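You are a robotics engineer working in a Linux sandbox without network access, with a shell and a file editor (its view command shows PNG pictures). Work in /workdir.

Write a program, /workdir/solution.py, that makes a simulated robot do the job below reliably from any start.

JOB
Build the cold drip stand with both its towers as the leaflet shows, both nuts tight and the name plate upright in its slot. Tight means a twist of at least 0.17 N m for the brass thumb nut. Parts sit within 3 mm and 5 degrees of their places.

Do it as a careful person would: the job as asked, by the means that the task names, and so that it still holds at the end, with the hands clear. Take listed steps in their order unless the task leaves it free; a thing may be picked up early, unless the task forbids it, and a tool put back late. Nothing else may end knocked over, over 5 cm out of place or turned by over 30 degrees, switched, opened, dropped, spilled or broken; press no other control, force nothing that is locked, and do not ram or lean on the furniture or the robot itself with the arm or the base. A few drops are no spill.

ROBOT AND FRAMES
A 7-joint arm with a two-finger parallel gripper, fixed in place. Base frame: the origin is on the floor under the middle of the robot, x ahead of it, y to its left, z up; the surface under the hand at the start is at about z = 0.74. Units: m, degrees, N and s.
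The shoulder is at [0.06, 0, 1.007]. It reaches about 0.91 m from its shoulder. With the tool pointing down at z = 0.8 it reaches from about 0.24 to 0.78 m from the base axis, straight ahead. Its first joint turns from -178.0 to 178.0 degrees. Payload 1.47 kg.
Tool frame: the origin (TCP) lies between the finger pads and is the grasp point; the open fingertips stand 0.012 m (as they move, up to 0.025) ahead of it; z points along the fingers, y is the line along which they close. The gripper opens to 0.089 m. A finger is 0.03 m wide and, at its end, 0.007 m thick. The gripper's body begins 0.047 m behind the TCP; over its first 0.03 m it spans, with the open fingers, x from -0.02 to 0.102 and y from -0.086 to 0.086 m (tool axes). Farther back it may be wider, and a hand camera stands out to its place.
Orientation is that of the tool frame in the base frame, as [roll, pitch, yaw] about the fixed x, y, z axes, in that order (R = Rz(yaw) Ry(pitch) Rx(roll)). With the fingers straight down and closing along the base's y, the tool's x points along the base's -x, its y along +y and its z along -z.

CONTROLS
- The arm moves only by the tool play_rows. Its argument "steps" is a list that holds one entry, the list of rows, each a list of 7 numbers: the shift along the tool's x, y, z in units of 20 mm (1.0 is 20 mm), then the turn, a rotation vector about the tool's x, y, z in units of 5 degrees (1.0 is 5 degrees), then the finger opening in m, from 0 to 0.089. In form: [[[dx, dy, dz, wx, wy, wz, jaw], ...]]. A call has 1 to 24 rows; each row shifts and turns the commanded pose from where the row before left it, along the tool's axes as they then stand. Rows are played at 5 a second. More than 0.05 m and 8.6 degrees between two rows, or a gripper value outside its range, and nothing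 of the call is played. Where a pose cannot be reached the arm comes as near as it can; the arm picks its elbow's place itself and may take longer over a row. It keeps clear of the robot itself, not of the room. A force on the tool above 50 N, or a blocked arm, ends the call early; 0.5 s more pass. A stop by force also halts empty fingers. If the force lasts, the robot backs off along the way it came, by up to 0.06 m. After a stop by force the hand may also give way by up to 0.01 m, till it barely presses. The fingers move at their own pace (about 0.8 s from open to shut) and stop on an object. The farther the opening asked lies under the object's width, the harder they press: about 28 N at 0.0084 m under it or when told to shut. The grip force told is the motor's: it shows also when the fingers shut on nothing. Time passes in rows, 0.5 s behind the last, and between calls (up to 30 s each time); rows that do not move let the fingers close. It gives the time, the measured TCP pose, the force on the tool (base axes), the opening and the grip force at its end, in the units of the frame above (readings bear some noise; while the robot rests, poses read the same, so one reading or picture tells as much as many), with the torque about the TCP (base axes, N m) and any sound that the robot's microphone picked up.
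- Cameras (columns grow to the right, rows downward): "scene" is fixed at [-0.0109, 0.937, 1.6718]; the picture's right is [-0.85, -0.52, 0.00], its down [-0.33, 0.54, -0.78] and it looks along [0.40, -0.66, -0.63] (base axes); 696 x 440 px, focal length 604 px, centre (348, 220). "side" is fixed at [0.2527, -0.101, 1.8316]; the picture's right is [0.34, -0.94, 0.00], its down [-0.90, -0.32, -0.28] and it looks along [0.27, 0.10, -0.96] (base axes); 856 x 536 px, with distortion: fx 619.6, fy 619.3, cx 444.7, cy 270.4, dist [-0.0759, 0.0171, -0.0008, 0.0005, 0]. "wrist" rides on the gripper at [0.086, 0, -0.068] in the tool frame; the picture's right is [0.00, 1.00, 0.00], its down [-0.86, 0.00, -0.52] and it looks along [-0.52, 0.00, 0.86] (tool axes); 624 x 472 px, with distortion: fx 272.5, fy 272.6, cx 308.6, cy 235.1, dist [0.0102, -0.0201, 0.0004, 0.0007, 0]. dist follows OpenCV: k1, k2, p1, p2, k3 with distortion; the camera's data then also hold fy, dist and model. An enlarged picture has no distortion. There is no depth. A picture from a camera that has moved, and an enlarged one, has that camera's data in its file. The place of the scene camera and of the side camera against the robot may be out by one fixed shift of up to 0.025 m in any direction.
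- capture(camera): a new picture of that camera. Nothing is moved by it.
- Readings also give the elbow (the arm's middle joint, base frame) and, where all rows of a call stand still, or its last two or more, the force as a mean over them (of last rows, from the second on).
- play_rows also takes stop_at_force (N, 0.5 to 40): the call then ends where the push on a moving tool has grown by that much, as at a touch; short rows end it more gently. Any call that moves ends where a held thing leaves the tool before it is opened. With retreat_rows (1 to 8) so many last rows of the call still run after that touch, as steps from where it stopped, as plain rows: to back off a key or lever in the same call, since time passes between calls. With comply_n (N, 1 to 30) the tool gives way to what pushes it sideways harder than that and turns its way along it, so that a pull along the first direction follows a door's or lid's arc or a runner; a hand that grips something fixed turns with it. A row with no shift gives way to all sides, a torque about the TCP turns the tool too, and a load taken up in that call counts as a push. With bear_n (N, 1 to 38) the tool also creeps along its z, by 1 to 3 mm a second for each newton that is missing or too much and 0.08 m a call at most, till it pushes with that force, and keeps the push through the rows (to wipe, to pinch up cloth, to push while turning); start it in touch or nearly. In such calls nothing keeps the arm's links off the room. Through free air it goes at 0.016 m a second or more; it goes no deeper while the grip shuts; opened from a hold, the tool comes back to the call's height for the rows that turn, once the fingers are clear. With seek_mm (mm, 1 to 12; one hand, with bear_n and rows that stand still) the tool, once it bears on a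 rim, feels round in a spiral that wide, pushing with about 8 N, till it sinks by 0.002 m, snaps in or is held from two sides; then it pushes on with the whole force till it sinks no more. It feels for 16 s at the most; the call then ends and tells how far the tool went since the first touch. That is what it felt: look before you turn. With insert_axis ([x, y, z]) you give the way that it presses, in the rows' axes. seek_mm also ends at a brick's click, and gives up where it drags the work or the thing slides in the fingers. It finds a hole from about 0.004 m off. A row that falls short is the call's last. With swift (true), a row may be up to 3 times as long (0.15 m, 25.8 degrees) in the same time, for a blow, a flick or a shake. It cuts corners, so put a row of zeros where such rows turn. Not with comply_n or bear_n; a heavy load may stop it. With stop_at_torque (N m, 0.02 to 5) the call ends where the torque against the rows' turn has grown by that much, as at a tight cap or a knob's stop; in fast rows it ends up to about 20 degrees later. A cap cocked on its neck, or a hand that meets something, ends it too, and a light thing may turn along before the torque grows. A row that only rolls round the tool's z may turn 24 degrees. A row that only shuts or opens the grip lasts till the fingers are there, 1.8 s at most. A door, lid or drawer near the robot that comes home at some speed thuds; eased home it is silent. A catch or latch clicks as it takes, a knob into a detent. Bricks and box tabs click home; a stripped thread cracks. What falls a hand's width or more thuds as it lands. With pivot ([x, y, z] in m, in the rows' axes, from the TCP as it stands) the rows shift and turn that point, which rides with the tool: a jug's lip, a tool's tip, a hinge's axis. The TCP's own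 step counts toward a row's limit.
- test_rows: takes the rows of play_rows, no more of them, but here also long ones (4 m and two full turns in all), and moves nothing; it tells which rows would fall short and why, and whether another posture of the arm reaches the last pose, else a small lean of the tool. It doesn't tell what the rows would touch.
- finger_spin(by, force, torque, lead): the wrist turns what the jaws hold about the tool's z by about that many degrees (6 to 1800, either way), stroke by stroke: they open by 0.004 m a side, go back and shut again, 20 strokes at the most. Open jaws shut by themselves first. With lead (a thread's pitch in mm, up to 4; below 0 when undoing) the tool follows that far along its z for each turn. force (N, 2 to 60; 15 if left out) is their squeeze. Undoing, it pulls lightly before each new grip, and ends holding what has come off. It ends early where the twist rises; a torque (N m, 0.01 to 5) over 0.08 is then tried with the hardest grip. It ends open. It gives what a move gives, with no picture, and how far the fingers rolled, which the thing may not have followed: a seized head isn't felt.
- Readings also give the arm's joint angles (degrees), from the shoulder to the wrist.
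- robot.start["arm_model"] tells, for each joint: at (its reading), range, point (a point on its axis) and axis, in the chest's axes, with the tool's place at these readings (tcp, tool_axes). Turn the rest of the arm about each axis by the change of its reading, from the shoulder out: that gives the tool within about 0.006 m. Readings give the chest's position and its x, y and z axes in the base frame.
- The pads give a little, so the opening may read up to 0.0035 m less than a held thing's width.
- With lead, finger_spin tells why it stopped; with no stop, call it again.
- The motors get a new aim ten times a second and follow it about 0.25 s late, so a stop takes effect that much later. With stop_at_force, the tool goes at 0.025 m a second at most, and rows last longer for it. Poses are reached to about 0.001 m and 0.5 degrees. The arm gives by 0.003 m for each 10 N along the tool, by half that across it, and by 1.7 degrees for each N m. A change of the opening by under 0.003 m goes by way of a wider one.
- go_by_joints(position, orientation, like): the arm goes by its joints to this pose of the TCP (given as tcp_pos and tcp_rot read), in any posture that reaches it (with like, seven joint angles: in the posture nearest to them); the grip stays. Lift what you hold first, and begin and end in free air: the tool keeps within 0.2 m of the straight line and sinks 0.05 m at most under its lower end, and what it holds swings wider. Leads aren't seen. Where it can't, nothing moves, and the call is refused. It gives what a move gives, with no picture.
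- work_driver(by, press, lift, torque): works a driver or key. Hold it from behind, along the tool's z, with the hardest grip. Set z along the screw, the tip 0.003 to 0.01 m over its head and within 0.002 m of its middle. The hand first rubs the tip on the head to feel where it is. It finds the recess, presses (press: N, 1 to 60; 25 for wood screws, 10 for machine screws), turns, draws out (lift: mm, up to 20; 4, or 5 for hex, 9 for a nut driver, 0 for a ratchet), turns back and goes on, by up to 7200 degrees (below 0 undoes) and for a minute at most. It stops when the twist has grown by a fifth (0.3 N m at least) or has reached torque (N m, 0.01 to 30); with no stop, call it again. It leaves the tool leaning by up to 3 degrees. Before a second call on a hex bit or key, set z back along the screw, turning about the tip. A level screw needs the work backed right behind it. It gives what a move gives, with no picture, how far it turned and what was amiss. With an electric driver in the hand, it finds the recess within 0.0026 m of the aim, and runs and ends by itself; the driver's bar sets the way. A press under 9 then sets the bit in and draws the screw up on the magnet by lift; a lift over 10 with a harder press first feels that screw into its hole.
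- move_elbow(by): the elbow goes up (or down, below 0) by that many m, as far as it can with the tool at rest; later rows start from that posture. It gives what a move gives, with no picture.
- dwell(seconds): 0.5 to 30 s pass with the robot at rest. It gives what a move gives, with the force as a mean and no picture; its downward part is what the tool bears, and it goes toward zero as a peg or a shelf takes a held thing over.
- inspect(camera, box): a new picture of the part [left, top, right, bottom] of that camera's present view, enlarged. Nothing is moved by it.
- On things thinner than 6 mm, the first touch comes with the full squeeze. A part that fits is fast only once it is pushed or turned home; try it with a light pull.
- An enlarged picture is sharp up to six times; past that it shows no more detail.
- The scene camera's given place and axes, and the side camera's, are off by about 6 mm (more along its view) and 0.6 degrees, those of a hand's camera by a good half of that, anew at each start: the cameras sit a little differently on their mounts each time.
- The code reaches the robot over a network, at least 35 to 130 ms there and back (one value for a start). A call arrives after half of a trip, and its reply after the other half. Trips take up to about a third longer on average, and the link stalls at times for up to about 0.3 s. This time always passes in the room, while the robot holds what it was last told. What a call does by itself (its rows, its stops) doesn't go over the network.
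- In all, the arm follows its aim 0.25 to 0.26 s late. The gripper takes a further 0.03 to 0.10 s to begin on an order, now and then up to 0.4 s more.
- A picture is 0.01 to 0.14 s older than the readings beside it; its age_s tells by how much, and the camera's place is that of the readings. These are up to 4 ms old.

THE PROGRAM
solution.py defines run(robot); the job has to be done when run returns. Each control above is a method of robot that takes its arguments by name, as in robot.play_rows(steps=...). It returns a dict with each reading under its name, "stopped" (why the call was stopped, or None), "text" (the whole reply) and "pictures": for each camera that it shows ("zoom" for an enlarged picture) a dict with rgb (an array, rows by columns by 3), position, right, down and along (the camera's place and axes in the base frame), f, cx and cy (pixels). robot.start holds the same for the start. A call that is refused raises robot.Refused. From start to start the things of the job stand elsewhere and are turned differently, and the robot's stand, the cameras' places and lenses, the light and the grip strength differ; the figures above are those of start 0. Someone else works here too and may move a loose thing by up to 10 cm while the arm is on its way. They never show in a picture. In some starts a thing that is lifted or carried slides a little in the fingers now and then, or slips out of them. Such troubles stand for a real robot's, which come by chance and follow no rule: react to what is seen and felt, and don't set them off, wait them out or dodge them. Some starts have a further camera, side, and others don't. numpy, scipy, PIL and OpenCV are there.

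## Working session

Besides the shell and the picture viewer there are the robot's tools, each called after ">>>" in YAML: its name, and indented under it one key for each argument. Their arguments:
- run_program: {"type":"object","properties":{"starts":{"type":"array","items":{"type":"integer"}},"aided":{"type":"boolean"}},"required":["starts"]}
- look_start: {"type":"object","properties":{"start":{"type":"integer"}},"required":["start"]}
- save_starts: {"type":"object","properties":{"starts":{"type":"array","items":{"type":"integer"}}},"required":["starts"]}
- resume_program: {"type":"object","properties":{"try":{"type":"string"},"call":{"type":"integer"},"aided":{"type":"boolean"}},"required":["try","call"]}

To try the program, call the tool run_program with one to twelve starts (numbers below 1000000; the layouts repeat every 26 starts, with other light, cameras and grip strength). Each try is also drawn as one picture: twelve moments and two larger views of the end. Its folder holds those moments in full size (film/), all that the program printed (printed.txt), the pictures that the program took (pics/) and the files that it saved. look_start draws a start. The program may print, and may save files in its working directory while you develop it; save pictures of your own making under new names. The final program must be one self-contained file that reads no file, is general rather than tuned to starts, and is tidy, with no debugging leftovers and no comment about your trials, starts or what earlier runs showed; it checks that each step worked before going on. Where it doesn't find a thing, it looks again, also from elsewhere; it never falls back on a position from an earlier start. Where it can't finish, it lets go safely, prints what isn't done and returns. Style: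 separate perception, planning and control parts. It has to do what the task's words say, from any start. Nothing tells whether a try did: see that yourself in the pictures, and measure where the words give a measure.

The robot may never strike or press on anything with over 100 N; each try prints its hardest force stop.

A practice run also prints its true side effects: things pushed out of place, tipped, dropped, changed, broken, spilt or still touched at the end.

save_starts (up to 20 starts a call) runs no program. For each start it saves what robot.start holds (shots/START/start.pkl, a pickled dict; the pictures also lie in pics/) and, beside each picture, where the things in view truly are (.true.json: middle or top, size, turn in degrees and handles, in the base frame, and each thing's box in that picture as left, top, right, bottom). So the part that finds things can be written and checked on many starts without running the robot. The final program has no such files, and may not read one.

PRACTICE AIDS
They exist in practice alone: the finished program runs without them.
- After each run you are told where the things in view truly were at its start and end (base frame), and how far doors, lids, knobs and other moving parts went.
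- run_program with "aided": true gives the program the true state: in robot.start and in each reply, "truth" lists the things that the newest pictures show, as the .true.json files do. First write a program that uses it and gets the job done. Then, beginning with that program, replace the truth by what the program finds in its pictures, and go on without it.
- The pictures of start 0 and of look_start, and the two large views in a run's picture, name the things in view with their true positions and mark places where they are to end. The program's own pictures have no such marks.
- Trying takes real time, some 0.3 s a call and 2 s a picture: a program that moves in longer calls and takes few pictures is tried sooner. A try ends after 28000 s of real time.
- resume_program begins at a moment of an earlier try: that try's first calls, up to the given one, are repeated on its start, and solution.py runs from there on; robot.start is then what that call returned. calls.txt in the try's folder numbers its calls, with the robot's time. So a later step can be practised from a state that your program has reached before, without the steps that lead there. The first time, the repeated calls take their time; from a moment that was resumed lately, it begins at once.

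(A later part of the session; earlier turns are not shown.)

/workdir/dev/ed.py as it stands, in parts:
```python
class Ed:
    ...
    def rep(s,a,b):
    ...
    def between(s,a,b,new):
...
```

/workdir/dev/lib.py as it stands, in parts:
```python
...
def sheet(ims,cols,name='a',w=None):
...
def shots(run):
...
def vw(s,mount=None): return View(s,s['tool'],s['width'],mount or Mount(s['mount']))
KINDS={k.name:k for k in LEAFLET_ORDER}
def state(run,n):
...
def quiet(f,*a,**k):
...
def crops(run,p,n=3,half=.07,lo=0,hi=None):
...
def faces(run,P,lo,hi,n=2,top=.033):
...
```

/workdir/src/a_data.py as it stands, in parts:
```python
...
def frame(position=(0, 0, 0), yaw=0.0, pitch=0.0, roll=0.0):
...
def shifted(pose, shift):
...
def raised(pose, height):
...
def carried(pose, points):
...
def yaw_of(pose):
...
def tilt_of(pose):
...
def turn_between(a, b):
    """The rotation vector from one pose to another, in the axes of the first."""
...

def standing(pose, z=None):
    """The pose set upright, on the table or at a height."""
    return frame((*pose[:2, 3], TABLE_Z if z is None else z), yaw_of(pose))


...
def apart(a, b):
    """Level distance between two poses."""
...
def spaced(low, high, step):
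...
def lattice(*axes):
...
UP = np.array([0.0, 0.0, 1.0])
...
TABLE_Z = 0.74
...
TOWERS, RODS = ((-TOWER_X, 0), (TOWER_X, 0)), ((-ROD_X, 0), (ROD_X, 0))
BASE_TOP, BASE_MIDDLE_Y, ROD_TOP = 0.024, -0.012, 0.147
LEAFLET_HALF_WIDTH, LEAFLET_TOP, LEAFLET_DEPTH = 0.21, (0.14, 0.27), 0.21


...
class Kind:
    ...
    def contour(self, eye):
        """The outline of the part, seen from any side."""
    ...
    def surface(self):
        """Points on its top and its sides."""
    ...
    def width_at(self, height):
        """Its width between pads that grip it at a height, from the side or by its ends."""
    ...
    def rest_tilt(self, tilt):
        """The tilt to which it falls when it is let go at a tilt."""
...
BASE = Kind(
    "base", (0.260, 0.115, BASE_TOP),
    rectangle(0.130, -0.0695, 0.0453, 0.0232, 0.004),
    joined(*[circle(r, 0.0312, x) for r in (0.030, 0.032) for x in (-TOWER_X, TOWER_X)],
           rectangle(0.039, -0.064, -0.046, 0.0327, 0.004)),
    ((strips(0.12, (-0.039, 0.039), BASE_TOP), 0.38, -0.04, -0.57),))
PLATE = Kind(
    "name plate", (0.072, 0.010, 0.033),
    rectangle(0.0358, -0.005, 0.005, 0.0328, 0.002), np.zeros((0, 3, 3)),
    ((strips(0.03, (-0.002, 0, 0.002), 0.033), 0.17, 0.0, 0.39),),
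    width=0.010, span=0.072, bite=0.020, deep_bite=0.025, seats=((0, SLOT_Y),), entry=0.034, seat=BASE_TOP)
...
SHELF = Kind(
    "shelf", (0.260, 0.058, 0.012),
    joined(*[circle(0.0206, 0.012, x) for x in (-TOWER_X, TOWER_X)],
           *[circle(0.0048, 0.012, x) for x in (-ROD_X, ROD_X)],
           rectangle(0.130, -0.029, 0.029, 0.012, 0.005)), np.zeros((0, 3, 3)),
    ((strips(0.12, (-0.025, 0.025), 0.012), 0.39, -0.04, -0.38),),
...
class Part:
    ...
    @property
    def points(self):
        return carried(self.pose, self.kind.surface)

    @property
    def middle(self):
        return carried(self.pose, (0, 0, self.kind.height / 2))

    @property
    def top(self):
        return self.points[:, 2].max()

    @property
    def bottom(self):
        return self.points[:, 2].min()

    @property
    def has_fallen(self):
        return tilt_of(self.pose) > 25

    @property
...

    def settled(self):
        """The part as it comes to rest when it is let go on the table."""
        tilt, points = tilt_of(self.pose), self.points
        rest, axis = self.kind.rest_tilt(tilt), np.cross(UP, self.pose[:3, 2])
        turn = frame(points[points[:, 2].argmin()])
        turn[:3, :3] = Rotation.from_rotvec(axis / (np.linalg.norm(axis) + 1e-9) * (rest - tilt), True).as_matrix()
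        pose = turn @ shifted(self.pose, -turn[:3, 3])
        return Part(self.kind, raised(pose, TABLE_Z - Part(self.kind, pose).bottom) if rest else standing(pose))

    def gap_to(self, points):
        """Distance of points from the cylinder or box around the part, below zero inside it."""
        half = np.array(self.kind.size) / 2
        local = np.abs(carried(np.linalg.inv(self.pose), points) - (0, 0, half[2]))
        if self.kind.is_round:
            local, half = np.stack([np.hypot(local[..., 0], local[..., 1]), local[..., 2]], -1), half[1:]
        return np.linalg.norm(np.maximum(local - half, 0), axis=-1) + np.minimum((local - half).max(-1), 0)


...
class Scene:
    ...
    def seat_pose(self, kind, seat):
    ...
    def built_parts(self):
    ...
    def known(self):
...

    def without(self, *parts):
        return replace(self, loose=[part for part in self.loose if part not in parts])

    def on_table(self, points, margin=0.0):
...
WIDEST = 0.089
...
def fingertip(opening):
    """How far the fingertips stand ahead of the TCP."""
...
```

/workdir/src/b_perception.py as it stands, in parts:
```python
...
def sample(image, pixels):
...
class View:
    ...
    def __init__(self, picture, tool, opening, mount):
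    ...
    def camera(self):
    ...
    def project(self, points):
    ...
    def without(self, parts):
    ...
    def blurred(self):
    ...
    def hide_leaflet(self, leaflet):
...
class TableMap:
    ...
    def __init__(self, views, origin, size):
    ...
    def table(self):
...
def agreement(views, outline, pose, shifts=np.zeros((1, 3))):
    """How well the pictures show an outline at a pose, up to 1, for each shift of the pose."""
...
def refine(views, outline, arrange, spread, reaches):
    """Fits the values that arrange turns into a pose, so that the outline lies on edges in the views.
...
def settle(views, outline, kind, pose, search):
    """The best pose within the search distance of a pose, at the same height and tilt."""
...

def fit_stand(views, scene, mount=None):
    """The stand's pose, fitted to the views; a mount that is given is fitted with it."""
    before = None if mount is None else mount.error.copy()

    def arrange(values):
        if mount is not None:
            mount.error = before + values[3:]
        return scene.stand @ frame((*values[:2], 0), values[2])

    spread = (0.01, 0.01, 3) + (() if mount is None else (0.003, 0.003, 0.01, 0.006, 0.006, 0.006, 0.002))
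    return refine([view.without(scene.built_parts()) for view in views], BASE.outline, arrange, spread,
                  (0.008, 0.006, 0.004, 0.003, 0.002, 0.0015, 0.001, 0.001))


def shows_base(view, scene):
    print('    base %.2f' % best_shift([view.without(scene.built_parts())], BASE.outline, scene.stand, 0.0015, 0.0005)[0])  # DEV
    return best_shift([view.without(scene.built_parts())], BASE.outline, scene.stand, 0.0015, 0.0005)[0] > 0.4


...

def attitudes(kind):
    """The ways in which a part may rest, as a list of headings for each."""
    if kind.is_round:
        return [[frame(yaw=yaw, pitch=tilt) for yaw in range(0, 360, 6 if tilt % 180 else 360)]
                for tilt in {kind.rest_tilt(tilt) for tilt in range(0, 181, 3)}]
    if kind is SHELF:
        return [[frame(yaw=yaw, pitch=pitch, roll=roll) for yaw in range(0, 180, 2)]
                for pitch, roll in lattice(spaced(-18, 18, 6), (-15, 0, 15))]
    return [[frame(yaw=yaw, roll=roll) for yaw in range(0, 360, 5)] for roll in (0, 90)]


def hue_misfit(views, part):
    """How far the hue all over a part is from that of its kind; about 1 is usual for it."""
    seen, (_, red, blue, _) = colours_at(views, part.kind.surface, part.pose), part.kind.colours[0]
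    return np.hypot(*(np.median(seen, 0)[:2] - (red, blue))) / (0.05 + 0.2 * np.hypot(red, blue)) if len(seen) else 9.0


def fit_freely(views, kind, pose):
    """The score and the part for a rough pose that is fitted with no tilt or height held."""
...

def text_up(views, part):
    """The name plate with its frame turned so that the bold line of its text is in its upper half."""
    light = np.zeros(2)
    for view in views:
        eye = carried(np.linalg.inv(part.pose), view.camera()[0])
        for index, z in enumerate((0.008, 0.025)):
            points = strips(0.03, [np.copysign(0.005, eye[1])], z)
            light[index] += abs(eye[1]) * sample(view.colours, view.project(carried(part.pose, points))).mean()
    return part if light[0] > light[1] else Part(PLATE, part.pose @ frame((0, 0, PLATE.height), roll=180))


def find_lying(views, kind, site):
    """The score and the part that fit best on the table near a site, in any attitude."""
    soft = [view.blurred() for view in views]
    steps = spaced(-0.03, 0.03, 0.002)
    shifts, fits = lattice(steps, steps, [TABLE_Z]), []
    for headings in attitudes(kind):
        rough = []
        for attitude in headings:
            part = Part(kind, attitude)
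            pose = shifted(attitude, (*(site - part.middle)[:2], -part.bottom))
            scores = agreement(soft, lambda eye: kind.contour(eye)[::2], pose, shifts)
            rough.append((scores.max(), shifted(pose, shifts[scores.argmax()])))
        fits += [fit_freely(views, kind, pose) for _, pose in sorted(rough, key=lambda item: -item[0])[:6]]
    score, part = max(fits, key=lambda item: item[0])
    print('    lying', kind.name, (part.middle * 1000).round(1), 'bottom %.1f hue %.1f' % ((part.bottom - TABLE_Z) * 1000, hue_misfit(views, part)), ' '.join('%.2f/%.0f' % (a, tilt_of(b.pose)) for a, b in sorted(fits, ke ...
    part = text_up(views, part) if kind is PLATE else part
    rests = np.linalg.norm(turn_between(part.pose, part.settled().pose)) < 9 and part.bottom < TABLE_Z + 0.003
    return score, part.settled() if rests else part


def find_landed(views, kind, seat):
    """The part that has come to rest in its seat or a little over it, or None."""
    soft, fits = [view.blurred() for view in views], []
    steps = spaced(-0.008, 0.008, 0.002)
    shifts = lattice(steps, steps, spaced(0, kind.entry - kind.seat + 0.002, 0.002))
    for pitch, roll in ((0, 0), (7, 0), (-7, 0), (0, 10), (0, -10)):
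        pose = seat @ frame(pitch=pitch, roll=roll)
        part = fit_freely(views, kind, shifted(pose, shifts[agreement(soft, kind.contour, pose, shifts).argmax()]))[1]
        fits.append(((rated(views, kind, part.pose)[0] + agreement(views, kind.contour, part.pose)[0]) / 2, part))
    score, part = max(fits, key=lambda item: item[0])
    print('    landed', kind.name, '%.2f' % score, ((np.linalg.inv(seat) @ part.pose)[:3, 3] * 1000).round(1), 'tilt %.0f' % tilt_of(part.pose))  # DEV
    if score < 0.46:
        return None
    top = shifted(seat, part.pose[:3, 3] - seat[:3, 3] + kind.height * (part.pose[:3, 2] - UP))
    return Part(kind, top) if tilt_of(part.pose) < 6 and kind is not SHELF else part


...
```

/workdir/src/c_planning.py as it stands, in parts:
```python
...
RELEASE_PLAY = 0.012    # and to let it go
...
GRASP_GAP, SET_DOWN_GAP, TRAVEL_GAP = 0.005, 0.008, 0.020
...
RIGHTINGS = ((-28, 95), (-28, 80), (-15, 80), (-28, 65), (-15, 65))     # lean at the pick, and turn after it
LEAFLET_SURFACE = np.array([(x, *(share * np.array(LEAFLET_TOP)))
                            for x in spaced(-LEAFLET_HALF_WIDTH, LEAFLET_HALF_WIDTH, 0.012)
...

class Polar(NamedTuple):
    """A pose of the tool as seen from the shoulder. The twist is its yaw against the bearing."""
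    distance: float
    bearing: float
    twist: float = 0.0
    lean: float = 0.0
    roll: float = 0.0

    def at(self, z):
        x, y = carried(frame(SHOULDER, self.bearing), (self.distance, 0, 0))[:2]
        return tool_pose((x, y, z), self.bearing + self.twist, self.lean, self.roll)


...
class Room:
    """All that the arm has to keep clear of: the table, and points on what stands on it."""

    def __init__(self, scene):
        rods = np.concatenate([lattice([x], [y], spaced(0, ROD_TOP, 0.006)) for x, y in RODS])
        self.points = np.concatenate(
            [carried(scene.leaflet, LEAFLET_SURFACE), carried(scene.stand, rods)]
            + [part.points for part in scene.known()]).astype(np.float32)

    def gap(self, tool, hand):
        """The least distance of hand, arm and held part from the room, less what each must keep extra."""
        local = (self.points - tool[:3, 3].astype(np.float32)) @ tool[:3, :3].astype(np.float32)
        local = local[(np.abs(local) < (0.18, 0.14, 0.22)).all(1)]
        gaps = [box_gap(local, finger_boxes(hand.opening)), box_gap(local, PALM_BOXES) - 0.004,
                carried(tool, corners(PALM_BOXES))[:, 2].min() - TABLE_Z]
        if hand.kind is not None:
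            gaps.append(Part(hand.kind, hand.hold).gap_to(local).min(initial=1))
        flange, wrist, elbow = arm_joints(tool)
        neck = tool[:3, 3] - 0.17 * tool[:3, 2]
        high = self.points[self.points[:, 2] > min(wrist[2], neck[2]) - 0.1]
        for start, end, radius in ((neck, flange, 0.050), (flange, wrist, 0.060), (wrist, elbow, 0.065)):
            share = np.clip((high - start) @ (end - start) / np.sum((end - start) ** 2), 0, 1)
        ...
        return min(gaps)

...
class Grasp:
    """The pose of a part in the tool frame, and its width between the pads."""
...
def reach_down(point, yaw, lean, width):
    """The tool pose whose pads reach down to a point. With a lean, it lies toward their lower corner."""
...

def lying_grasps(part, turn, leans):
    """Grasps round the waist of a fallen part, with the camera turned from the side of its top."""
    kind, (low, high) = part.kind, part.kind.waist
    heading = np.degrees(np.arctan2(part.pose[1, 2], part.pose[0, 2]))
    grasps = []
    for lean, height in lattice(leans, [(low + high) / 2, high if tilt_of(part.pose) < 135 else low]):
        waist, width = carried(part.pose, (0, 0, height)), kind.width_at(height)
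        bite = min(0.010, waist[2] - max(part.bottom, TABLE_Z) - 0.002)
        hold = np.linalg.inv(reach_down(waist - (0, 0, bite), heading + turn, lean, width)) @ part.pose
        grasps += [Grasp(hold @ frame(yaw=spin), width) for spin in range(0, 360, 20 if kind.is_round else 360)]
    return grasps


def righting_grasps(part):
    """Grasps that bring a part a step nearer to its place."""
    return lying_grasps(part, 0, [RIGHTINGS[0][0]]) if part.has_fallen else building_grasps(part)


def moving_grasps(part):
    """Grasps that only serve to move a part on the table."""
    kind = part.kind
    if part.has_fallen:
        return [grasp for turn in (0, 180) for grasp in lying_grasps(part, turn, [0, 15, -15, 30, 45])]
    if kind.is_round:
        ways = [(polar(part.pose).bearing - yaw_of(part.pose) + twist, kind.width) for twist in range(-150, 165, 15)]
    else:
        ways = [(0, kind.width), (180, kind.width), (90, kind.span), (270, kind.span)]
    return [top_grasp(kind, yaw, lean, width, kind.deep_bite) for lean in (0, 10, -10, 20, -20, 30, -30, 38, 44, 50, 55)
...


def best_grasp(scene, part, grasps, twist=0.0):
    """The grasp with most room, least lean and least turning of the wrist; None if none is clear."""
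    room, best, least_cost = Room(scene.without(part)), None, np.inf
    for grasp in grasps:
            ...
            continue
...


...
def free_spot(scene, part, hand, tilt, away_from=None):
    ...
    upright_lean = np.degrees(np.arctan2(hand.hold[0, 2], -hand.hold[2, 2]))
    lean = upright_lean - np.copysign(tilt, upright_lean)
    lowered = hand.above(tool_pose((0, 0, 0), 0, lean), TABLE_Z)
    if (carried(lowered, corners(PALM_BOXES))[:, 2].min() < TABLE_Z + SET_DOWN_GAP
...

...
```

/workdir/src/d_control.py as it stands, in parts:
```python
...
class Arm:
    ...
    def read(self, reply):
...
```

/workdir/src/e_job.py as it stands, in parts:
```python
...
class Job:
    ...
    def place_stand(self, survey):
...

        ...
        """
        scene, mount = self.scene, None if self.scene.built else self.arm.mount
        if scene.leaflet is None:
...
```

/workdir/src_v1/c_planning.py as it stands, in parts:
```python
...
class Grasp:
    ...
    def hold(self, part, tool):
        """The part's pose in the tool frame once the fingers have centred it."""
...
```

```bash
cd /workdir; cat > /tmp/e1.py <<'EOF'
exec(open('/workdir/dev/ed.py').read())
e=Ed('b_perception.py')
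e.between('def fit_stand(','def shows_base(','''def fit_stand(views, scene, mount):
    """The stand's pose, fitted to the views. While the stand is bare, the mount is fitted with it."""
    if scene.built:
        return settle([view.without(scene.built_parts()) for view in views], BASE.outline, BASE, scene.stand, 0.004)
    before = mount.error.copy()

    def arrange(values):
        mount.error = before + values[3:]
        return scene.stand @ frame((*values[:2], 0), values[2])

    return refine(views, BASE.outline, arrange, (0.01, 0.01, 3, 0.003, 0.003, 0.01, 0.006, 0.006, 0.006, 0.002),
                  (0.008, 0.006, 0.004, 0.003, 0.002, 0.0015, 0.001, 0.001))


''')
e=Ed('e_job.py')
e.rep("scene, mount = self.scene, None if self.scene.built else self.arm.mount","scene, mount = self.scene, self.arm.mount")
EOF
cat dev/ed.py; python3 /tmp/e1.py; grep -n -A3 "^def shows_base" src/b_perception.py | cut -c1-100 | head -5
cat >> dev/lib.py <<'EOF'
import re,os
def cases(run):
    """each examine of a log: kind, reported middle, the three shots, state name, line"""
    out=[];sh=0;m=None
    for l in open(f'/workdir/runs/{run}/printed.txt'):
        if l.startswith('   shot'): sh=int(l.split()[1])
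        if l.startswith('!! mishap'): m=l.split()[2]
        g=re.match(r'    lying (.*?) \[(.*?)\] (.*)',l)
        if g: out.append(dict(run=run,kind=KINDS[g[1]],site=np.array(g[2].split(),float)/1000,shot=sh,m=m,line=g[3]))
    return out
EOF
cat > dev/p32.py <<'EOF'
exec(open('/workdir/dev/lib.py').read())
for run in sorted(os.listdir('/workdir/runs')):
    if run[:3] in('020','021','022','023','025'):
        for c in cases(run):
            if c['kind'] is PLATE: print(run,c['m'],c['shot'],c['site'],c['line'][:70])
EOF
python3 dev/p32.py
```

```text
class Ed:
    def __init__(s,f): s.f='/workdir/src/'+f; s.s=open(s.f).read()
    def rep(s,a,b):
        assert s.s.count(a)==1,(s.s.count(a),a)
        s.s=s.s.replace(a,b); open(s.f,'w').write(s.s)
    def between(s,a,b,new):
        i=s.s.index(a); j=s.s.index(b,i+1) if b else len(s.s)
        s.s=s.s[:i]+new+s.s[j:]; open(s.f,'w').write(s.s)
320:def shows_base(view, scene):
321-    print('    base %.2f' % best_shift([view.without(scene.built_parts())], BASE.outline, scene.
322-    return best_shift([view.without(scene.built_parts())], BASE.outline, scene.stand, 0.0015, 0.
323-
023_start12 None 26 [0.6  0.2  0.74] bottom -2.2 hue 1.7 0.14/91 0.11/91 0.10/87 0.10/97 0.09/95 0.06/96 0.
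023_start12 None 29 [0.6  0.08 0.75] bottom 0.5 hue 1.9 0.11/92 0.11/91 0.08/92 0.08/92 0.04/93 0.03/92 0.0
023_start12 None 35 [0.09 0.54 0.75] bottom -1.5 hue 0.3 0.88/95 0.88/95 0.83/84 0.82/84 0.73/93 0.68/94 0.
023_start16 None 26 [0.48 0.1  0.76] bottom -1.7 hue 0.8 0.23/4 0.23/4 0.20/94 0.20/91 0.19/1 0.19/1 0.18/8
023_start16 None 29 [0.14 0.44 0.75] bottom -1.4 hue 2.0 0.09/89 0.08/89 0.07/90 0.03/91 -0.01/87 -0.01/0 -
023_start16 None 29 [0.21 0.44 0.75] bottom -0.3 hue 0.2 0.88/89 0.88/89 0.87/92 0.87/92 0.87/90 0.73/90 0.
023_start20 None 29 [0.62 0.07 0.75] bottom -0.9 hue 1.9 0.14/90 0.13/90 0.11/92 0.08/94 0.04/98 0.04/98 0.
023_start20 None 32 [0.26 0.19 0.74] bottom -1.3 hue 0.3 0.90/92 0.90/92 0.90/92 0.89/90 0.88/89 0.88/88 0.
023_start23 None 26 [0.09 0.49 0.74] bottom -1.0 hue 1.7 0.13/88 0.11/96 0.09/89 0.09/94 0.08/95 0.03/4 0.0
023_start23 None 29 [0.17 0.38 0.74] bottom -1.5 hue 2.0 0.06/86 0.04/91 0.02/97 0.02/93 0.00/2 0.00/2 -0.0
023_start23 None 35 [0.28 0.56 0.74] bottom -0.7 hue 0.1 0.88/89 0.88/92 0.88/92 0.88/90 0.85/92 0.84/92 0.
023_start24 None 26 [0.37 0.22 0.75] bottom -0.1 hue 1.7 0.22/90 0.16/96 0.12/2 0.11/90 0.11/85 0.10/2 0.10
023_start24 None 29 [0.48 0.21 0.75] bottom -1.0 hue 1.9 0.05/89 0.05/90 0.04/88 0.03/93 0.02/93 0.01/86 -0
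023_start24 None 35 [ 0.64 -0.22  0.74] bottom -0.8 hue 0.2 0.88/91 0.86/94 0.85/94 0.85/94 0.73/90 0.73/92 0.
023_start41 None 26 [0.04 0.56 0.75] bottom -0.4 hue 1.1 0.24/89 0.14/3 0.14/3 0.13/92 0.10/3 0.10/3 0.08/9
023_start41 None 29 [0.33 0.47 0.75] bottom -1.2 hue 2.0 0.07/90 0.06/89 0.02/92 0.02/89 0.00/86 -0.02/3 -0
023_start41 None 35 [0.58 0.38 0.74] bottom -1.9 hue 0.6 0.83/95 0.83/91 0.82/96 0.82/96 0.79/87 0.70/93 0.
025_start12 m2 42 [0.16 0.52 0.76] bottom -0.7 hue 0.3 0.80/1 0.80/1 0.80/1 0.80/1 0.55/2 0.55/2 0.38/93
025_start17 m1 26 [ 0.61 -0.45  0.76] bottom -1.0 hue 0.2 0.88/1 0.88/1 0.88/1 0.88/1 0.40/2 0.40/2 0.28/91
025_start21 m1 26 [0.18 0.56 0.76] bottom -1.0 hue 0.2 0.85/0 0.85/0 0.85/0 0.85/0 0.50/1 0.50/1 0.32/93
025_start21 m3 56 [0.22 0.52 0.76] bottom -0.8 hue 0.2 0.85/0 0.85/0 0.84/0 0.84/0 0.84/0 0.84/0 0.31/85
025_start25 m1 28 [0.38 0.07 0.74] bottom -0.5 hue 0.3 0.92/91 0.92/91 0.92/91 0.90/88 0.89/88 0.75/90 0.
025_start25 m2 46 [0.41 0.01 0.74] bottom -0.4 hue 0.2 0.90/91 0.90/91 0.90/91 0.89/89 0.89/89 0.75/92 0.
025_start25 m3 65 [0.41 0.24 0.75] bottom -0.6 hue 0.4 0.89/93 0.87/94 0.87/94 0.87/94 0.84/88 0.74/92 0.
```

```bash
cd /workdir; cat > dev/p33.py <<'EOF'
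exec(open('/workdir/dev/lib.py').read())
def ink(views, part):
    total=np.zeros(2)
    for view in views:
        eye = carried(np.linalg.inv(part.pose), view.camera()[0])
        side=np.copysign(0.005, eye[1]); zs=spaced(0.004,0.029,0.001)
        points=lattice(spaced(-0.032,0.032,0.0005),[side],zs)
        light=sample(view.colours, view.project(carried(part.pose, points))).mean(1).reshape(-1,len(zs))
        rows=np.percentile(light,90,axis=0)-light.mean(0)
        w=abs(eye[1])/np.linalg.norm(eye)
        total+=w*np.array([rows[:12].mean(),rows[-12:].mean()])
    return total
ims=[];D=[]
for run in sorted(os.listdir('/workdir/runs')):
    if run[:3] in('023','025'):
        C=[c for c in cases(run) if c['kind'] is PLATE and float(c['line'].split()[4].split('/')[0])>.5]
        if C: S=shots(run)
        for c in C:
            V=[vw(s) for s in S[c['shot']-2:c['shot']+1]]
            (sc,p),_=quiet(find_lying,V,PLATE,c['site'])
            t=ink(V,p); print(run,c['shot'],'tilt %.0f'%tilt_of(p.pose),t.round(3))
            im=faces(run,p.pose,c['shot']-2,c['shot']+1,1)[0]; cv2.putText(im,'lo %.2f up %.2f'%tuple(t),(4,185),0,.6,(255,0,0),2); ims.append(im)
sheet(ims,4,w=300)
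EOF
python3 dev/p33.py
```

```text
Traceback (most recent call last):
  File "/workdir/dev/p33.py", line 17, in <module>
    if C: S=shots(run)
            ~~~~~^^^^^
  File "<string>", line 21, in shots
FileNotFoundError: [Errno 2] No such file or directory: '/workdir/runs/023_start12/shots.pk'
```

View /workdir/pics/a.png

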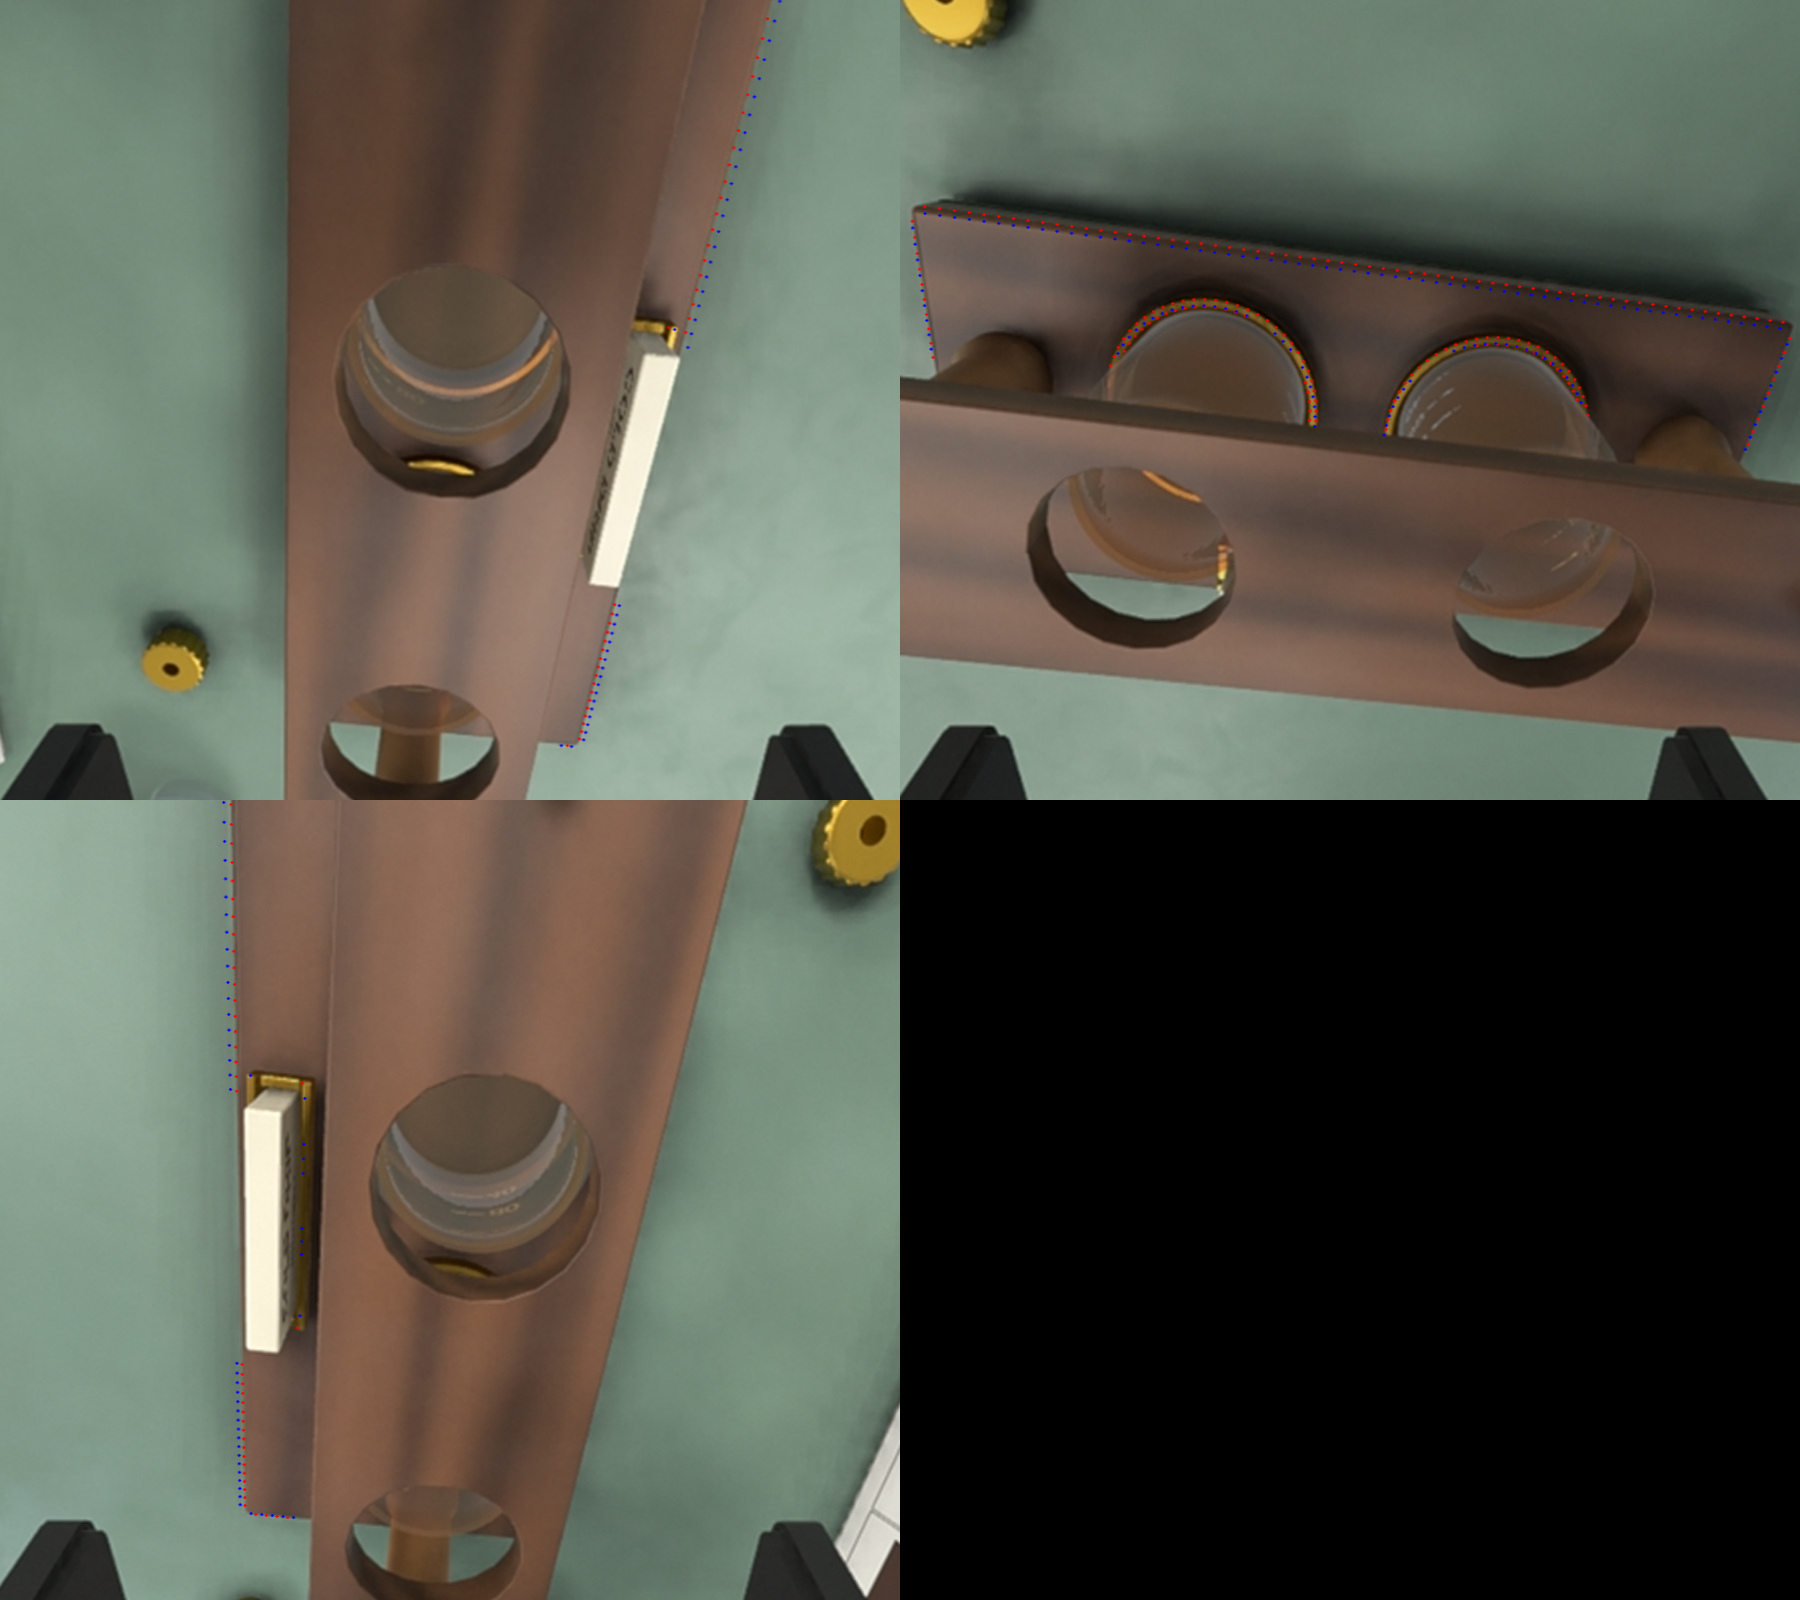

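```bash
cd /workdir; ls runs/*/shots.pk | wc -l; sed -i "s/in('023','025')/in('025',)/" dev/p33.py; python3 dev/p33.py
```

```text
44
025_start12 42 tilt 180 [0.07 0.05]
025_start17 26 tilt 180 [0.07 0.02]
025_start21 26 tilt 180 [0.09 0.04]
025_start21 56 tilt 180 [0.09 0.08]
025_start25 28 tilt 90 [0.11 0.45]
025_start25 46 tilt 90 [0.1  0.45]
025_start25 65 tilt 90 [0.09 0.43]
```

View /workdir/pics/a.png

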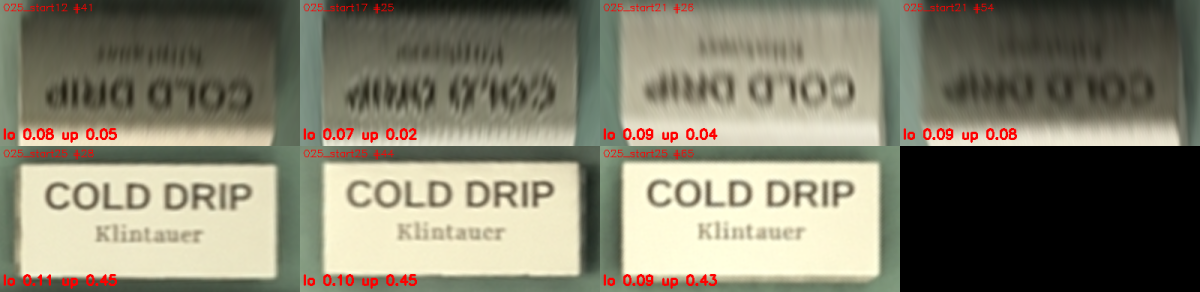

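```bash
cd /workdir; cat > /tmp/e2.py <<'EOF'
exec(open('/workdir/dev/ed.py').read())
e=Ed('b_perception.py')
e.between('def text_up(','def find_lying(','''def text_up(views, part):
    """The name plate with its frame turned so that the bold line of its text is in its upper half."""
    contrast = np.zeros(2)
    for view in views:
        eye = carried(np.linalg.inv(part.pose), view.camera()[0])
        points = lattice(spaced(-0.028, 0.028, 0.0015), [np.copysign(0.005, eye[1])], (0.007, 0.009, 0.024, 0.026))
        light = sample(view.colours, view.project(carried(part.pose, points))).mean(1).reshape(-1, 2, 2)
        contrast += (eye[1] / np.linalg.norm(eye)) ** 3 * np.sign(eye[1]) * np.abs(np.diff(light, axis=0)).mean((0, 2))
    print('    text', contrast * 1000)  # DEV
    is_up = contrast[0] < contrast[1] * (1 if part.has_fallen else 2)
    return part if is_up else Part(PLATE, part.pose @ frame((0, 0, PLATE.height), roll=180))


''')
e.rep("(eye[1] / np.linalg.norm(eye)) ** 3 * np.sign(eye[1]) *","(abs(eye[1]) / np.linalg.norm(eye)) ** 3 *")
EOF
python3 /tmp/e2.py; cat > dev/p33.py <<'EOF'
exec(open('/workdir/dev/lib.py').read())
for run in sorted(os.listdir('/workdir/runs')):
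    if run[:3] in('025',):
        C=[c for c in cases(run) if c['kind'] is PLATE and float(c['line'].split()[4].split('/')[0])>.5]
        if C: S=shots(run)
        for c in C:
            V=[vw(s) for s in S[c['shot']-2:c['shot']+1]]
            t=time.time();(sc,p),o=quiet(find_lying,V,PLATE,c['site'])
            print(run,c['shot'],'tilt %.0f'%tilt_of(p.pose),o.split('\n')[-1],'%.1fs'%(time.time()-t))
EOF
python3 dev/p33.py; ls runs/*/shots.pk | cut -c6-8 | uniq -c | tr '\n' ' '; df -h /workdir | tail -1
```

```text
025_start12 42 tilt 0     text [0.43 4.5 ] 2.2s
025_start17 26 tilt 0     text [0.24 1.77] 2.3s
025_start21 26 tilt 0     text [0.52 4.05] 2.4s
025_start21 56 tilt 0     text [0.57 2.91] 2.5s
025_start25 28 tilt 90     text [580.12   4.38] 2.3s
025_start25 46 tilt 90     text [578.64   3.58] 2.1s
025_start25 65 tilt 90     text [  3.19 565.39] 2.3s
      3 013       6 015       1 016       6 017       3 020       1 021      12 022      12 025 /dev/vda        252G  4.2G   78G   6% /
```

```bash
cd /workdir; cat > dev/p34.py <<'EOF'
exec(open('/workdir/dev/lib.py').read())
ims=[]
for run,p in (('025_start20',(.452,.584,.777)),('025_start21',(.362,.537,.777)),('025_start22',(.662,-.008,.771))):
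    n=len(shots(run)); ims+=crops(run,p,3,.08,n-45)
    print(run,[l.strip()[:90] for l in open(f'runs/{run}/printed.txt') if l.startswith(('DROP','Look','Stop'))][-7:])
run='025_start13'; print([l.strip()[:130] for l in open(f'runs/{run}/printed.txt') if l.startswith(('DROP','Look','Stop','    lying','    found sh'))][-4:])
c=cases(run)[-1]; ims+=crops(run,c['site'],3,.16,c['shot']-2)
sheet(ims,6,w=260)
EOF
python3 dev/p34.py
```

```text
025_start20 ['Looking again: the brew glass slipped out of the fingers.', "Looking again: the brew glass can't be reached.", "Looking again: the brew glass can't be reached.", "Looking again: the brew glass can't be reached.", "Looking again: the brew glass can't be reached.", "Looking again: the brew glass can't be reached.", "Stopped: the brew glass can't be reached."]
025_start21 ['Looking again: the thumb nut slipped out of the fingers.', 'DROP brew glass [350. 485. 948.] height 174 t 1010', 'Looking again: the brew glass slipped out of the fingers.', 'DROP brew glass [584.  40. 822.] height 48 t 1292', 'Looking again: the brew glass slipped out of the fingers.', 'Looking again: no brew glass was found.', 'Stopped: no brew glass was found.']
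025_start22 ['Looking again: the column slipped out of the fingers.', 'DROP brew glass [346. 367. 862.] height 88 t 821', 'Looking again: the brew glass slipped out of the fingers.', 'DROP brew glass [661.  13. 892.] height 118 t 940', 'Looking again: the brew glass slipped out of the fingers.', 'Looking again: no brew glass was found.', 'Stopped: no brew glass was found.']
['DROP shelf [440. 273. 915.] height 169 t 844', 'Looking again: the shelf slipped out of the fingers.', 'found shelf [425. 238.] 0.50 False', 'lying shelf [425.7 238.8 757.3] bottom -0.6 hue 0.1 0.94/25 0.65/19 0.49/9 0.49/22 0.47/17 0.47/17 0.45/5']
```

View /workdir/pics/a.png

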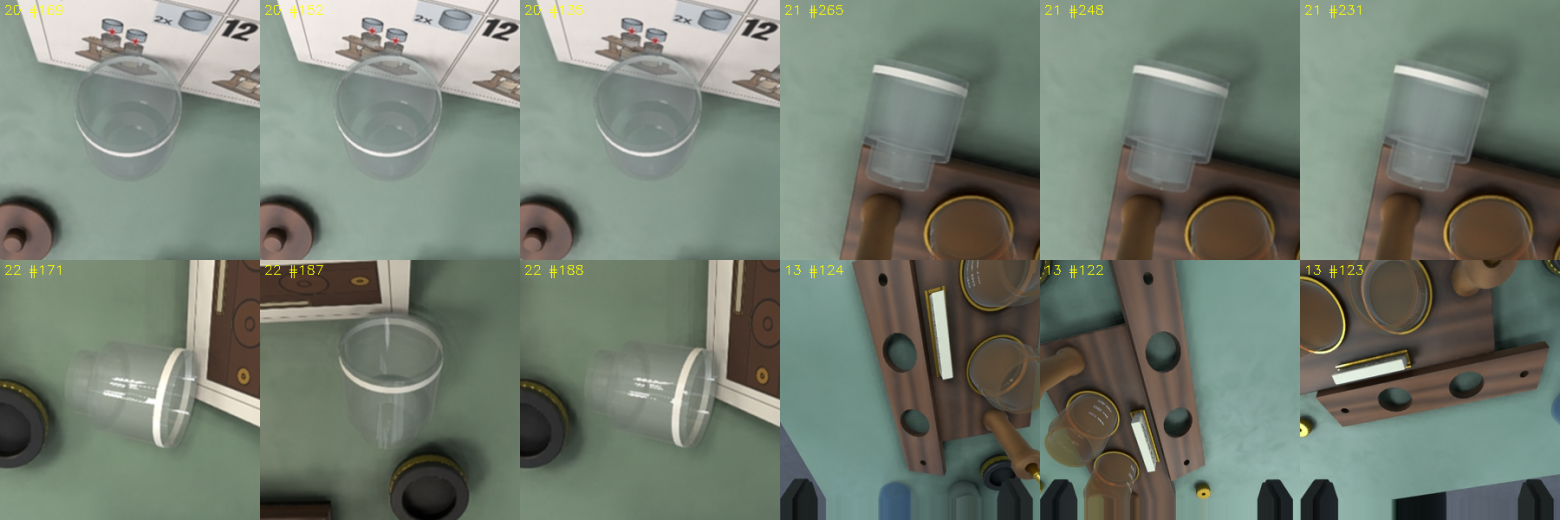

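```bash
cd /workdir; cat > /tmp/e3.py <<'EOF'
exec(open('/workdir/dev/ed.py').read())
e=Ed('a_data.py')
e.rep("        return tilt_of(self.pose) > 25\n","        return tilt_of(self.pose) > 25 and self.kind is not SHELF\n")
e.rep('''    def settled(self):
        """The part as it comes to rest when it is let go on the table."""''','''    def settled(self, level=TABLE_Z):
        """The part as it comes to rest when it is let go on a level surface."""''')
e.rep("raised(pose, TABLE_Z - Part(self.kind, pose).bottom) if rest else standing(pose))","raised(pose, level - Part(self.kind, pose).bottom) if rest else standing(pose, level))")
e.rep('''def standing(pose, z=None):
    """The pose set upright, on the table or at a height."""
    return frame((*pose[:2, 3], TABLE_Z if z is None else z), yaw_of(pose))''','''def standing(pose, z):
    """The pose set upright at a height."""
    return frame((*pose[:2, 3], z), yaw_of(pose))''')
e.rep('''    def gap_to(self, points):
        """Distance of points from the cylinder''','''    def flipped(self):
        return Part(self.kind, self.pose @ frame((0, 0, self.kind.height), roll=180))

    def gap_to(self, points):
        """Distance of points from the cylinder''')
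e.rep('''    def without(self, *parts):
        return replace(self, loose=[part for part in self.loose if part not in parts])
''','''    def points(self):
        """Points on all that stands on the table."""
        return np.concatenate([carried(self.leaflet, LEAFLET_SURFACE), carried(self.stand, ROD_AXES)]
                              + [part.points for part in self.known()])

    def boards(self):
        """The parts with a level top that is large enough for another part to rest on."""
        return [part for part in self.known() if part.kind in (BASE, SHELF) and tilt_of(part.pose) < 3]

    def landed(self, kind, seat):
        """The loose part that has come to rest in its seat or just over it, or None."""
        return next((part for part in self.loose if part.kind is kind and part.is_on_stand and not part.has_fallen
                     and apart(part.pose, self.seat_pose(kind, seat)) < 0.012), None)

    def without(self, *parts):
        return replace(self, loose=[part for part in self.loose if part not in parts])
''')
e.rep('''LEAFLET_HALF_WIDTH, LEAFLET_TOP, LEAFLET_DEPTH = 0.21, (0.14, 0.27), 0.21
''','''ROD_AXES = np.concatenate([lattice([x], [y], spaced(0, ROD_TOP, 0.006)) for x, y in RODS])
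LEAFLET_HALF_WIDTH, LEAFLET_TOP, LEAFLET_DEPTH = 0.21, (0.14, 0.27), 0.21
LEAFLET_SURFACE = np.array([(x, *(share * np.array(LEAFLET_TOP)))
                            for x in spaced(-LEAFLET_HALF_WIDTH, LEAFLET_HALF_WIDTH, 0.012)
                            for share in spaced(0, 1, 0.04)])
''')
e=Ed('c_planning.py')
e.between('LEAFLET_SURFACE = np','\n\nclass Polar','')
e.between('''    def __init__(self, scene):
        rods =''','    def gap(self, tool, hand):','''    def __init__(self, scene, level=TABLE_Z):
        """The fingers may come right down to what lies at the level or under it."""
        self.points = scene.points().astype(np.float32)
        self.points[self.points[:, 2] < level + 0.002, 2] -= GRASP_GAP

''')
e.rep("room, best, least_cost = Room(scene.without(part)), None, np.inf","room, best, least_cost = Room(scene.without(part), part.bottom), None, np.inf")
e.between('def lying_grasps(','def righting_grasps(','''def lying_grasps(part, turn, leans):
    """Grasps round the waist of a fallen part, with the camera turned from the side of its top."""
    kind, (low, high) = part.kind, part.kind.waist
    x, y, _ = part.pose[:3, 2]
    if not kind.is_round:
        x, y, _ = np.cross(UP, part.pose[:3, 0]) * np.copysign(1, np.cross(UP, part.pose[:3, 0]) @ (x, y, 0))
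    grasps = []
    for lean, height in lattice(leans, [(low + high) / 2, high if tilt_of(part.pose) < 135 else low]):
        waist, width = carried(part.pose, (0, 0, height)), kind.width_at(height)
        bite = min(0.010, waist[2] - max(part.bottom, TABLE_Z) - 0.002)
        tool = reach_down(waist - (0, 0, bite), np.degrees(np.arctan2(y, x)) + turn, lean, width)
        grasps += [Grasp(np.linalg.inv(tool) @ part.pose @ frame(yaw=spin), width)
                   for spin in range(0, 360, 20 if kind.is_round else 180)]
    return grasps


def end_grasps(part):
    """Grasps of a fallen round part between its foot and its top, from any side of its axis."""
    kind = part.kind
    if not kind.is_round or kind.height > WIDEST - RELEASE_PLAY:
        return []
    reach = frame((0, 0, -fingertip(kind.height)))
    return [Grasp(np.linalg.inv(frame((0, 0, kind.height / 2), spin, roll=roll) @ reach), kind.height)
            for spin in range(0, 360, 5) for roll in (90, -90)]


''')
e.rep("        return [grasp for turn in (0, 180) for grasp in lying_grasps(part, turn, [0, 15, -15, 30, 45])]",
      "        leans = (0, 15, -15, 30, 45, 55)\n        return lying_grasps(part, 0, leans) + lying_grasps(part, 180, leans) + end_grasps(part)")
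e.rep("    lean = upright_lean - np.copysign(tilt, upright_lean)\n","    lean = 0.0 if abs(hand.hold[1, 2]) > 0.9 else upright_lean - np.copysign(tilt, upright_lean)\n")

e=Ed('b_perception.py')
e.between('def attitudes(kind):','def hue_misfit(','''def resting_attitudes(kind):
    """The ways in which a part may rest by itself, as a list of headings for each."""
    if kind.is_round:
        return [[frame(yaw=yaw, pitch=tilt) for yaw in range(0, 360, 6 if tilt % 180 else 360)]
                for tilt in {kind.rest_tilt(tilt) for tilt in range(0, 181, 3)}]
    if kind is SHELF:
        return [[frame(yaw=yaw) for yaw in range(0, 180, 2)]]
    return [[frame(yaw=yaw, roll=roll) for yaw in range(0, 180, 5)] for roll in (0, 90)]


def propped_attitudes(kind):
    """The ways in which a part may lean on something."""
    if kind.is_round:
        angles = [(yaw, tilt, 0) for tilt in range(10, 180, 10)
                  for yaw in spaced(0, 360, 10 / np.sin(np.radians(tilt)))[1:]]
    elif kind is SHELF:
        angles = lattice(range(0, 180, 2), spaced(-24, 24, 6), spaced(-45, 45, 15))
    else:
        angles = lattice(range(0, 180, 8), spaced(-40, 40, 10), range(0, 180, 20))
    return [frame((0, 0, 0), *turns) for turns in angles]


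''')
e.rep("    return part if is_up else Part(PLATE, part.pose @ frame((0, 0, PLATE.height), roll=180))","    return part if is_up else part.flipped()")
e.between('def find_lying(','def find_landed(','''def fits_near(views, kind, site, attitudes, count):
    """Scores and parts for the attitudes that fit best near a site, resting on the site's level."""
    steps = spaced(-0.03, 0.03, 0.002)
    shifts, rough = lattice(steps, steps, [0]), []
    soft = [view.blurred() for view in views]
    for attitude in attitudes:
        part = Part(kind, attitude)
        pose = shifted(attitude, site - (*part.middle[:2], part.bottom))
        scores = agreement(soft, lambda eye: kind.contour(eye)[::2], pose, shifts)
        rough.append((scores.max(), shifted(pose, shifts[scores.argmax()])))
    return [fit_freely(views, kind, pose) for _, pose in sorted(rough, key=lambda item: -item[0])[:count]]


def best_of(found):
    """The pair with the highest score."""
    return max(found, key=lambda item: item[0], default=(0, None))


def find_resting(views, kind, site):
    """The score and the part that fit best near a site, where the part rests by itself on the site's level."""
    score, part = best_of(fit for headings in resting_attitudes(kind) for fit in fits_near(views, kind, site, headings, 6))
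    print('    lying', kind.name, (part.middle * 1000).round(1), 'bottom %.1f hue %.1f %.2f/%.0f' % ((part.bottom - site[2]) * 1000, hue_misfit(views, part), score, tilt_of(part.pose)))  # DEV
    rest = part.settled(site[2])
    return score, rest if np.linalg.norm(turn_between(part.pose, rest.pose)) < 9 and part.bottom < site[2] + 0.003 else part


def find_propped(views, kind, site, scene):
    """The score and the part that fit best near a site, where the part leans on something."""
    props = scene.points()
    props = props[np.linalg.norm(props - site, axis=1) < 0.03 + max(kind.size)]
    fits = fits_near(views, kind, site, propped_attitudes(kind), 20) if len(props) else []
    print('    propped', kind.name, ' '.join('%.2f/%.0f/%.0f' % (a, tilt_of(b.pose), b.gap_to(props).min() * 1000) for a, b in sorted(fits, key=lambda item: -item[0])[:6]), fits and (best_of(fits)[1].middle * 1000).round())  # DEV
    return best_of((score, part) for score, part in fits if -0.010 < part.gap_to(props).min() < 0.008)


''')
EOF
python3 /tmp/e3.py; grep -n "standing(" src/*.py | cut -c1-140; cat > dev/p35.py <<'EOF'
exec(open('/workdir/dev/lib.py').read())
for run,true in (('025_start20',(.452,.584,.777)),('025_start21',(.362,.537,.777)),('025_start22',(.662,-.008,.771)),('025_start13',(.4257,.2388,.757))):
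    S=shots(run); C=cases(run); m=C[-1]['m'] if run[-2:]=='13' else 'm%d'%(int(C[-1]['m'][1:])-1)
    seen=set()
    for c in [c for c in C if c['m']==m][:5]:
        if c['shot'] in seen: continue
        seen.add(c['shot'])
        sc=state(run,m); sc.loose=[p for p in sc.loose if np.linalg.norm(p.middle-true)>.03]
        raw=[vw(s) for s in S[c['shot']-2:c['shot']+1]]; V=[v.without(sc.known()) for v in raw]
        for v in V: v.hide_leaflet(sc.leaflet)
        site=np.r_[c['site'][:2],TABLE_Z]
        print(run,m,c['shot'],'off %.0f'%(np.linalg.norm(c['site']-true)*1000),c['line'][:36])
        for W in (V,raw):
            t=time.time(); (s,p),o=quiet(find_propped,W,c['kind'],site,sc); print('     ',o[8:],'%.2f %.0fs'%(s,time.time()-t),flush=True)
EOF
python3 dev/p35.py
```

```text
src/a_data.py:61:def standing(pose, z):
src/a_data.py:361:        return Part(self.kind, raised(pose, level - Part(self.kind, pose).bottom) if rest else standing(pose, level))
025_start20 m7 153 off 28 bottom 2.1 hue 0.3 0.55/4 0.26/177 0
      brew glass 0.73/12/-23 0.66/12/-23 0.64/20/-23 0.60/14/-24 0.59/17/-25 0.59/22/-25 [472. 607. 780.] 0.54 9s
      brew glass 0.60/43/-1 0.50/48/2 0.49/48/2 0.43/41/-0 0.38/33/0 0.36/23/-5 [452. 584. 777.] 0.60 9s
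025_start21 m9 174 off 9 bottom -2.1 hue 0.5 0.39/96 0.36/94 
      brew glass 0.67/107/-9 0.67/108/-8 0.67/109/-7 0.60/105/-11 0.56/112/-5 0.35/126/1 [363. 537. 776.] 0.67 8s
      brew glass 0.64/108/-9 0.42/100/-12 0.38/99/-12 0.35/108/-6 0.33/118/-3 0.29/19/18 [362. 537. 776.] 0.64 9s
025_start21 m9 177 off 493 bottom -0.7 hue 1.0 0.03/91 0.03/91 
      brew glass  [] 0.00 0s
      brew glass  [] 0.00 0s
025_start21 m9 191 off 10 bottom -2.5 hue 0.5 0.34/95 0.31/1 0
      brew glass 0.67/108/-8 0.66/109/-7 0.65/106/-10 0.59/111/-6 0.50/103/-10 0.38/123/0 [362. 537. 776.] 0.67 9s
      brew glass 0.65/108/-9 0.46/109/-8 0.40/101/-12 0.34/119/-2 0.33/100/-11 0.30/11/8 [362. 537. 776.] 0.65 9s
025_start21 m9 194 off 506 bottom -0.3 hue 9.0 -3.17/89 -3.18/8
      brew glass  [] 0.00 0s
      brew glass  [] 0.00 0s
025_start22 m6 132 off 516 bottom -2.7 hue 0.1 0.67/1 0.27/179 
      brew glass 0.58/9/72 0.57/8/61 0.56/8/68 0.56/19/75 0.56/10/68 0.55/7/59 [308. 365. 774.] 0.00 10s
      brew glass 0.58/9/72 0.57/8/61 0.56/8/68 0.56/19/75 0.56/10/68 0.55/7/59 [308. 365. 774.] 0.00 10s
025_start13 m5 124 off 0 bottom -0.6 hue 0.1 0.94/25 0.65/19 
      shelf 0.94/25/-0 0.93/26/0 0.93/26/0 0.70/20/-1 0.52/20/0 0.47/18/0 [426. 239. 757.] 0.94 140s
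      shelf 0.94/26/0 0.94/26/0 0.75/21/-1 0.66/15/-1 0.61/20/-0 0.58/20/-0 [426. 239. 757.] 0.94 129s
```

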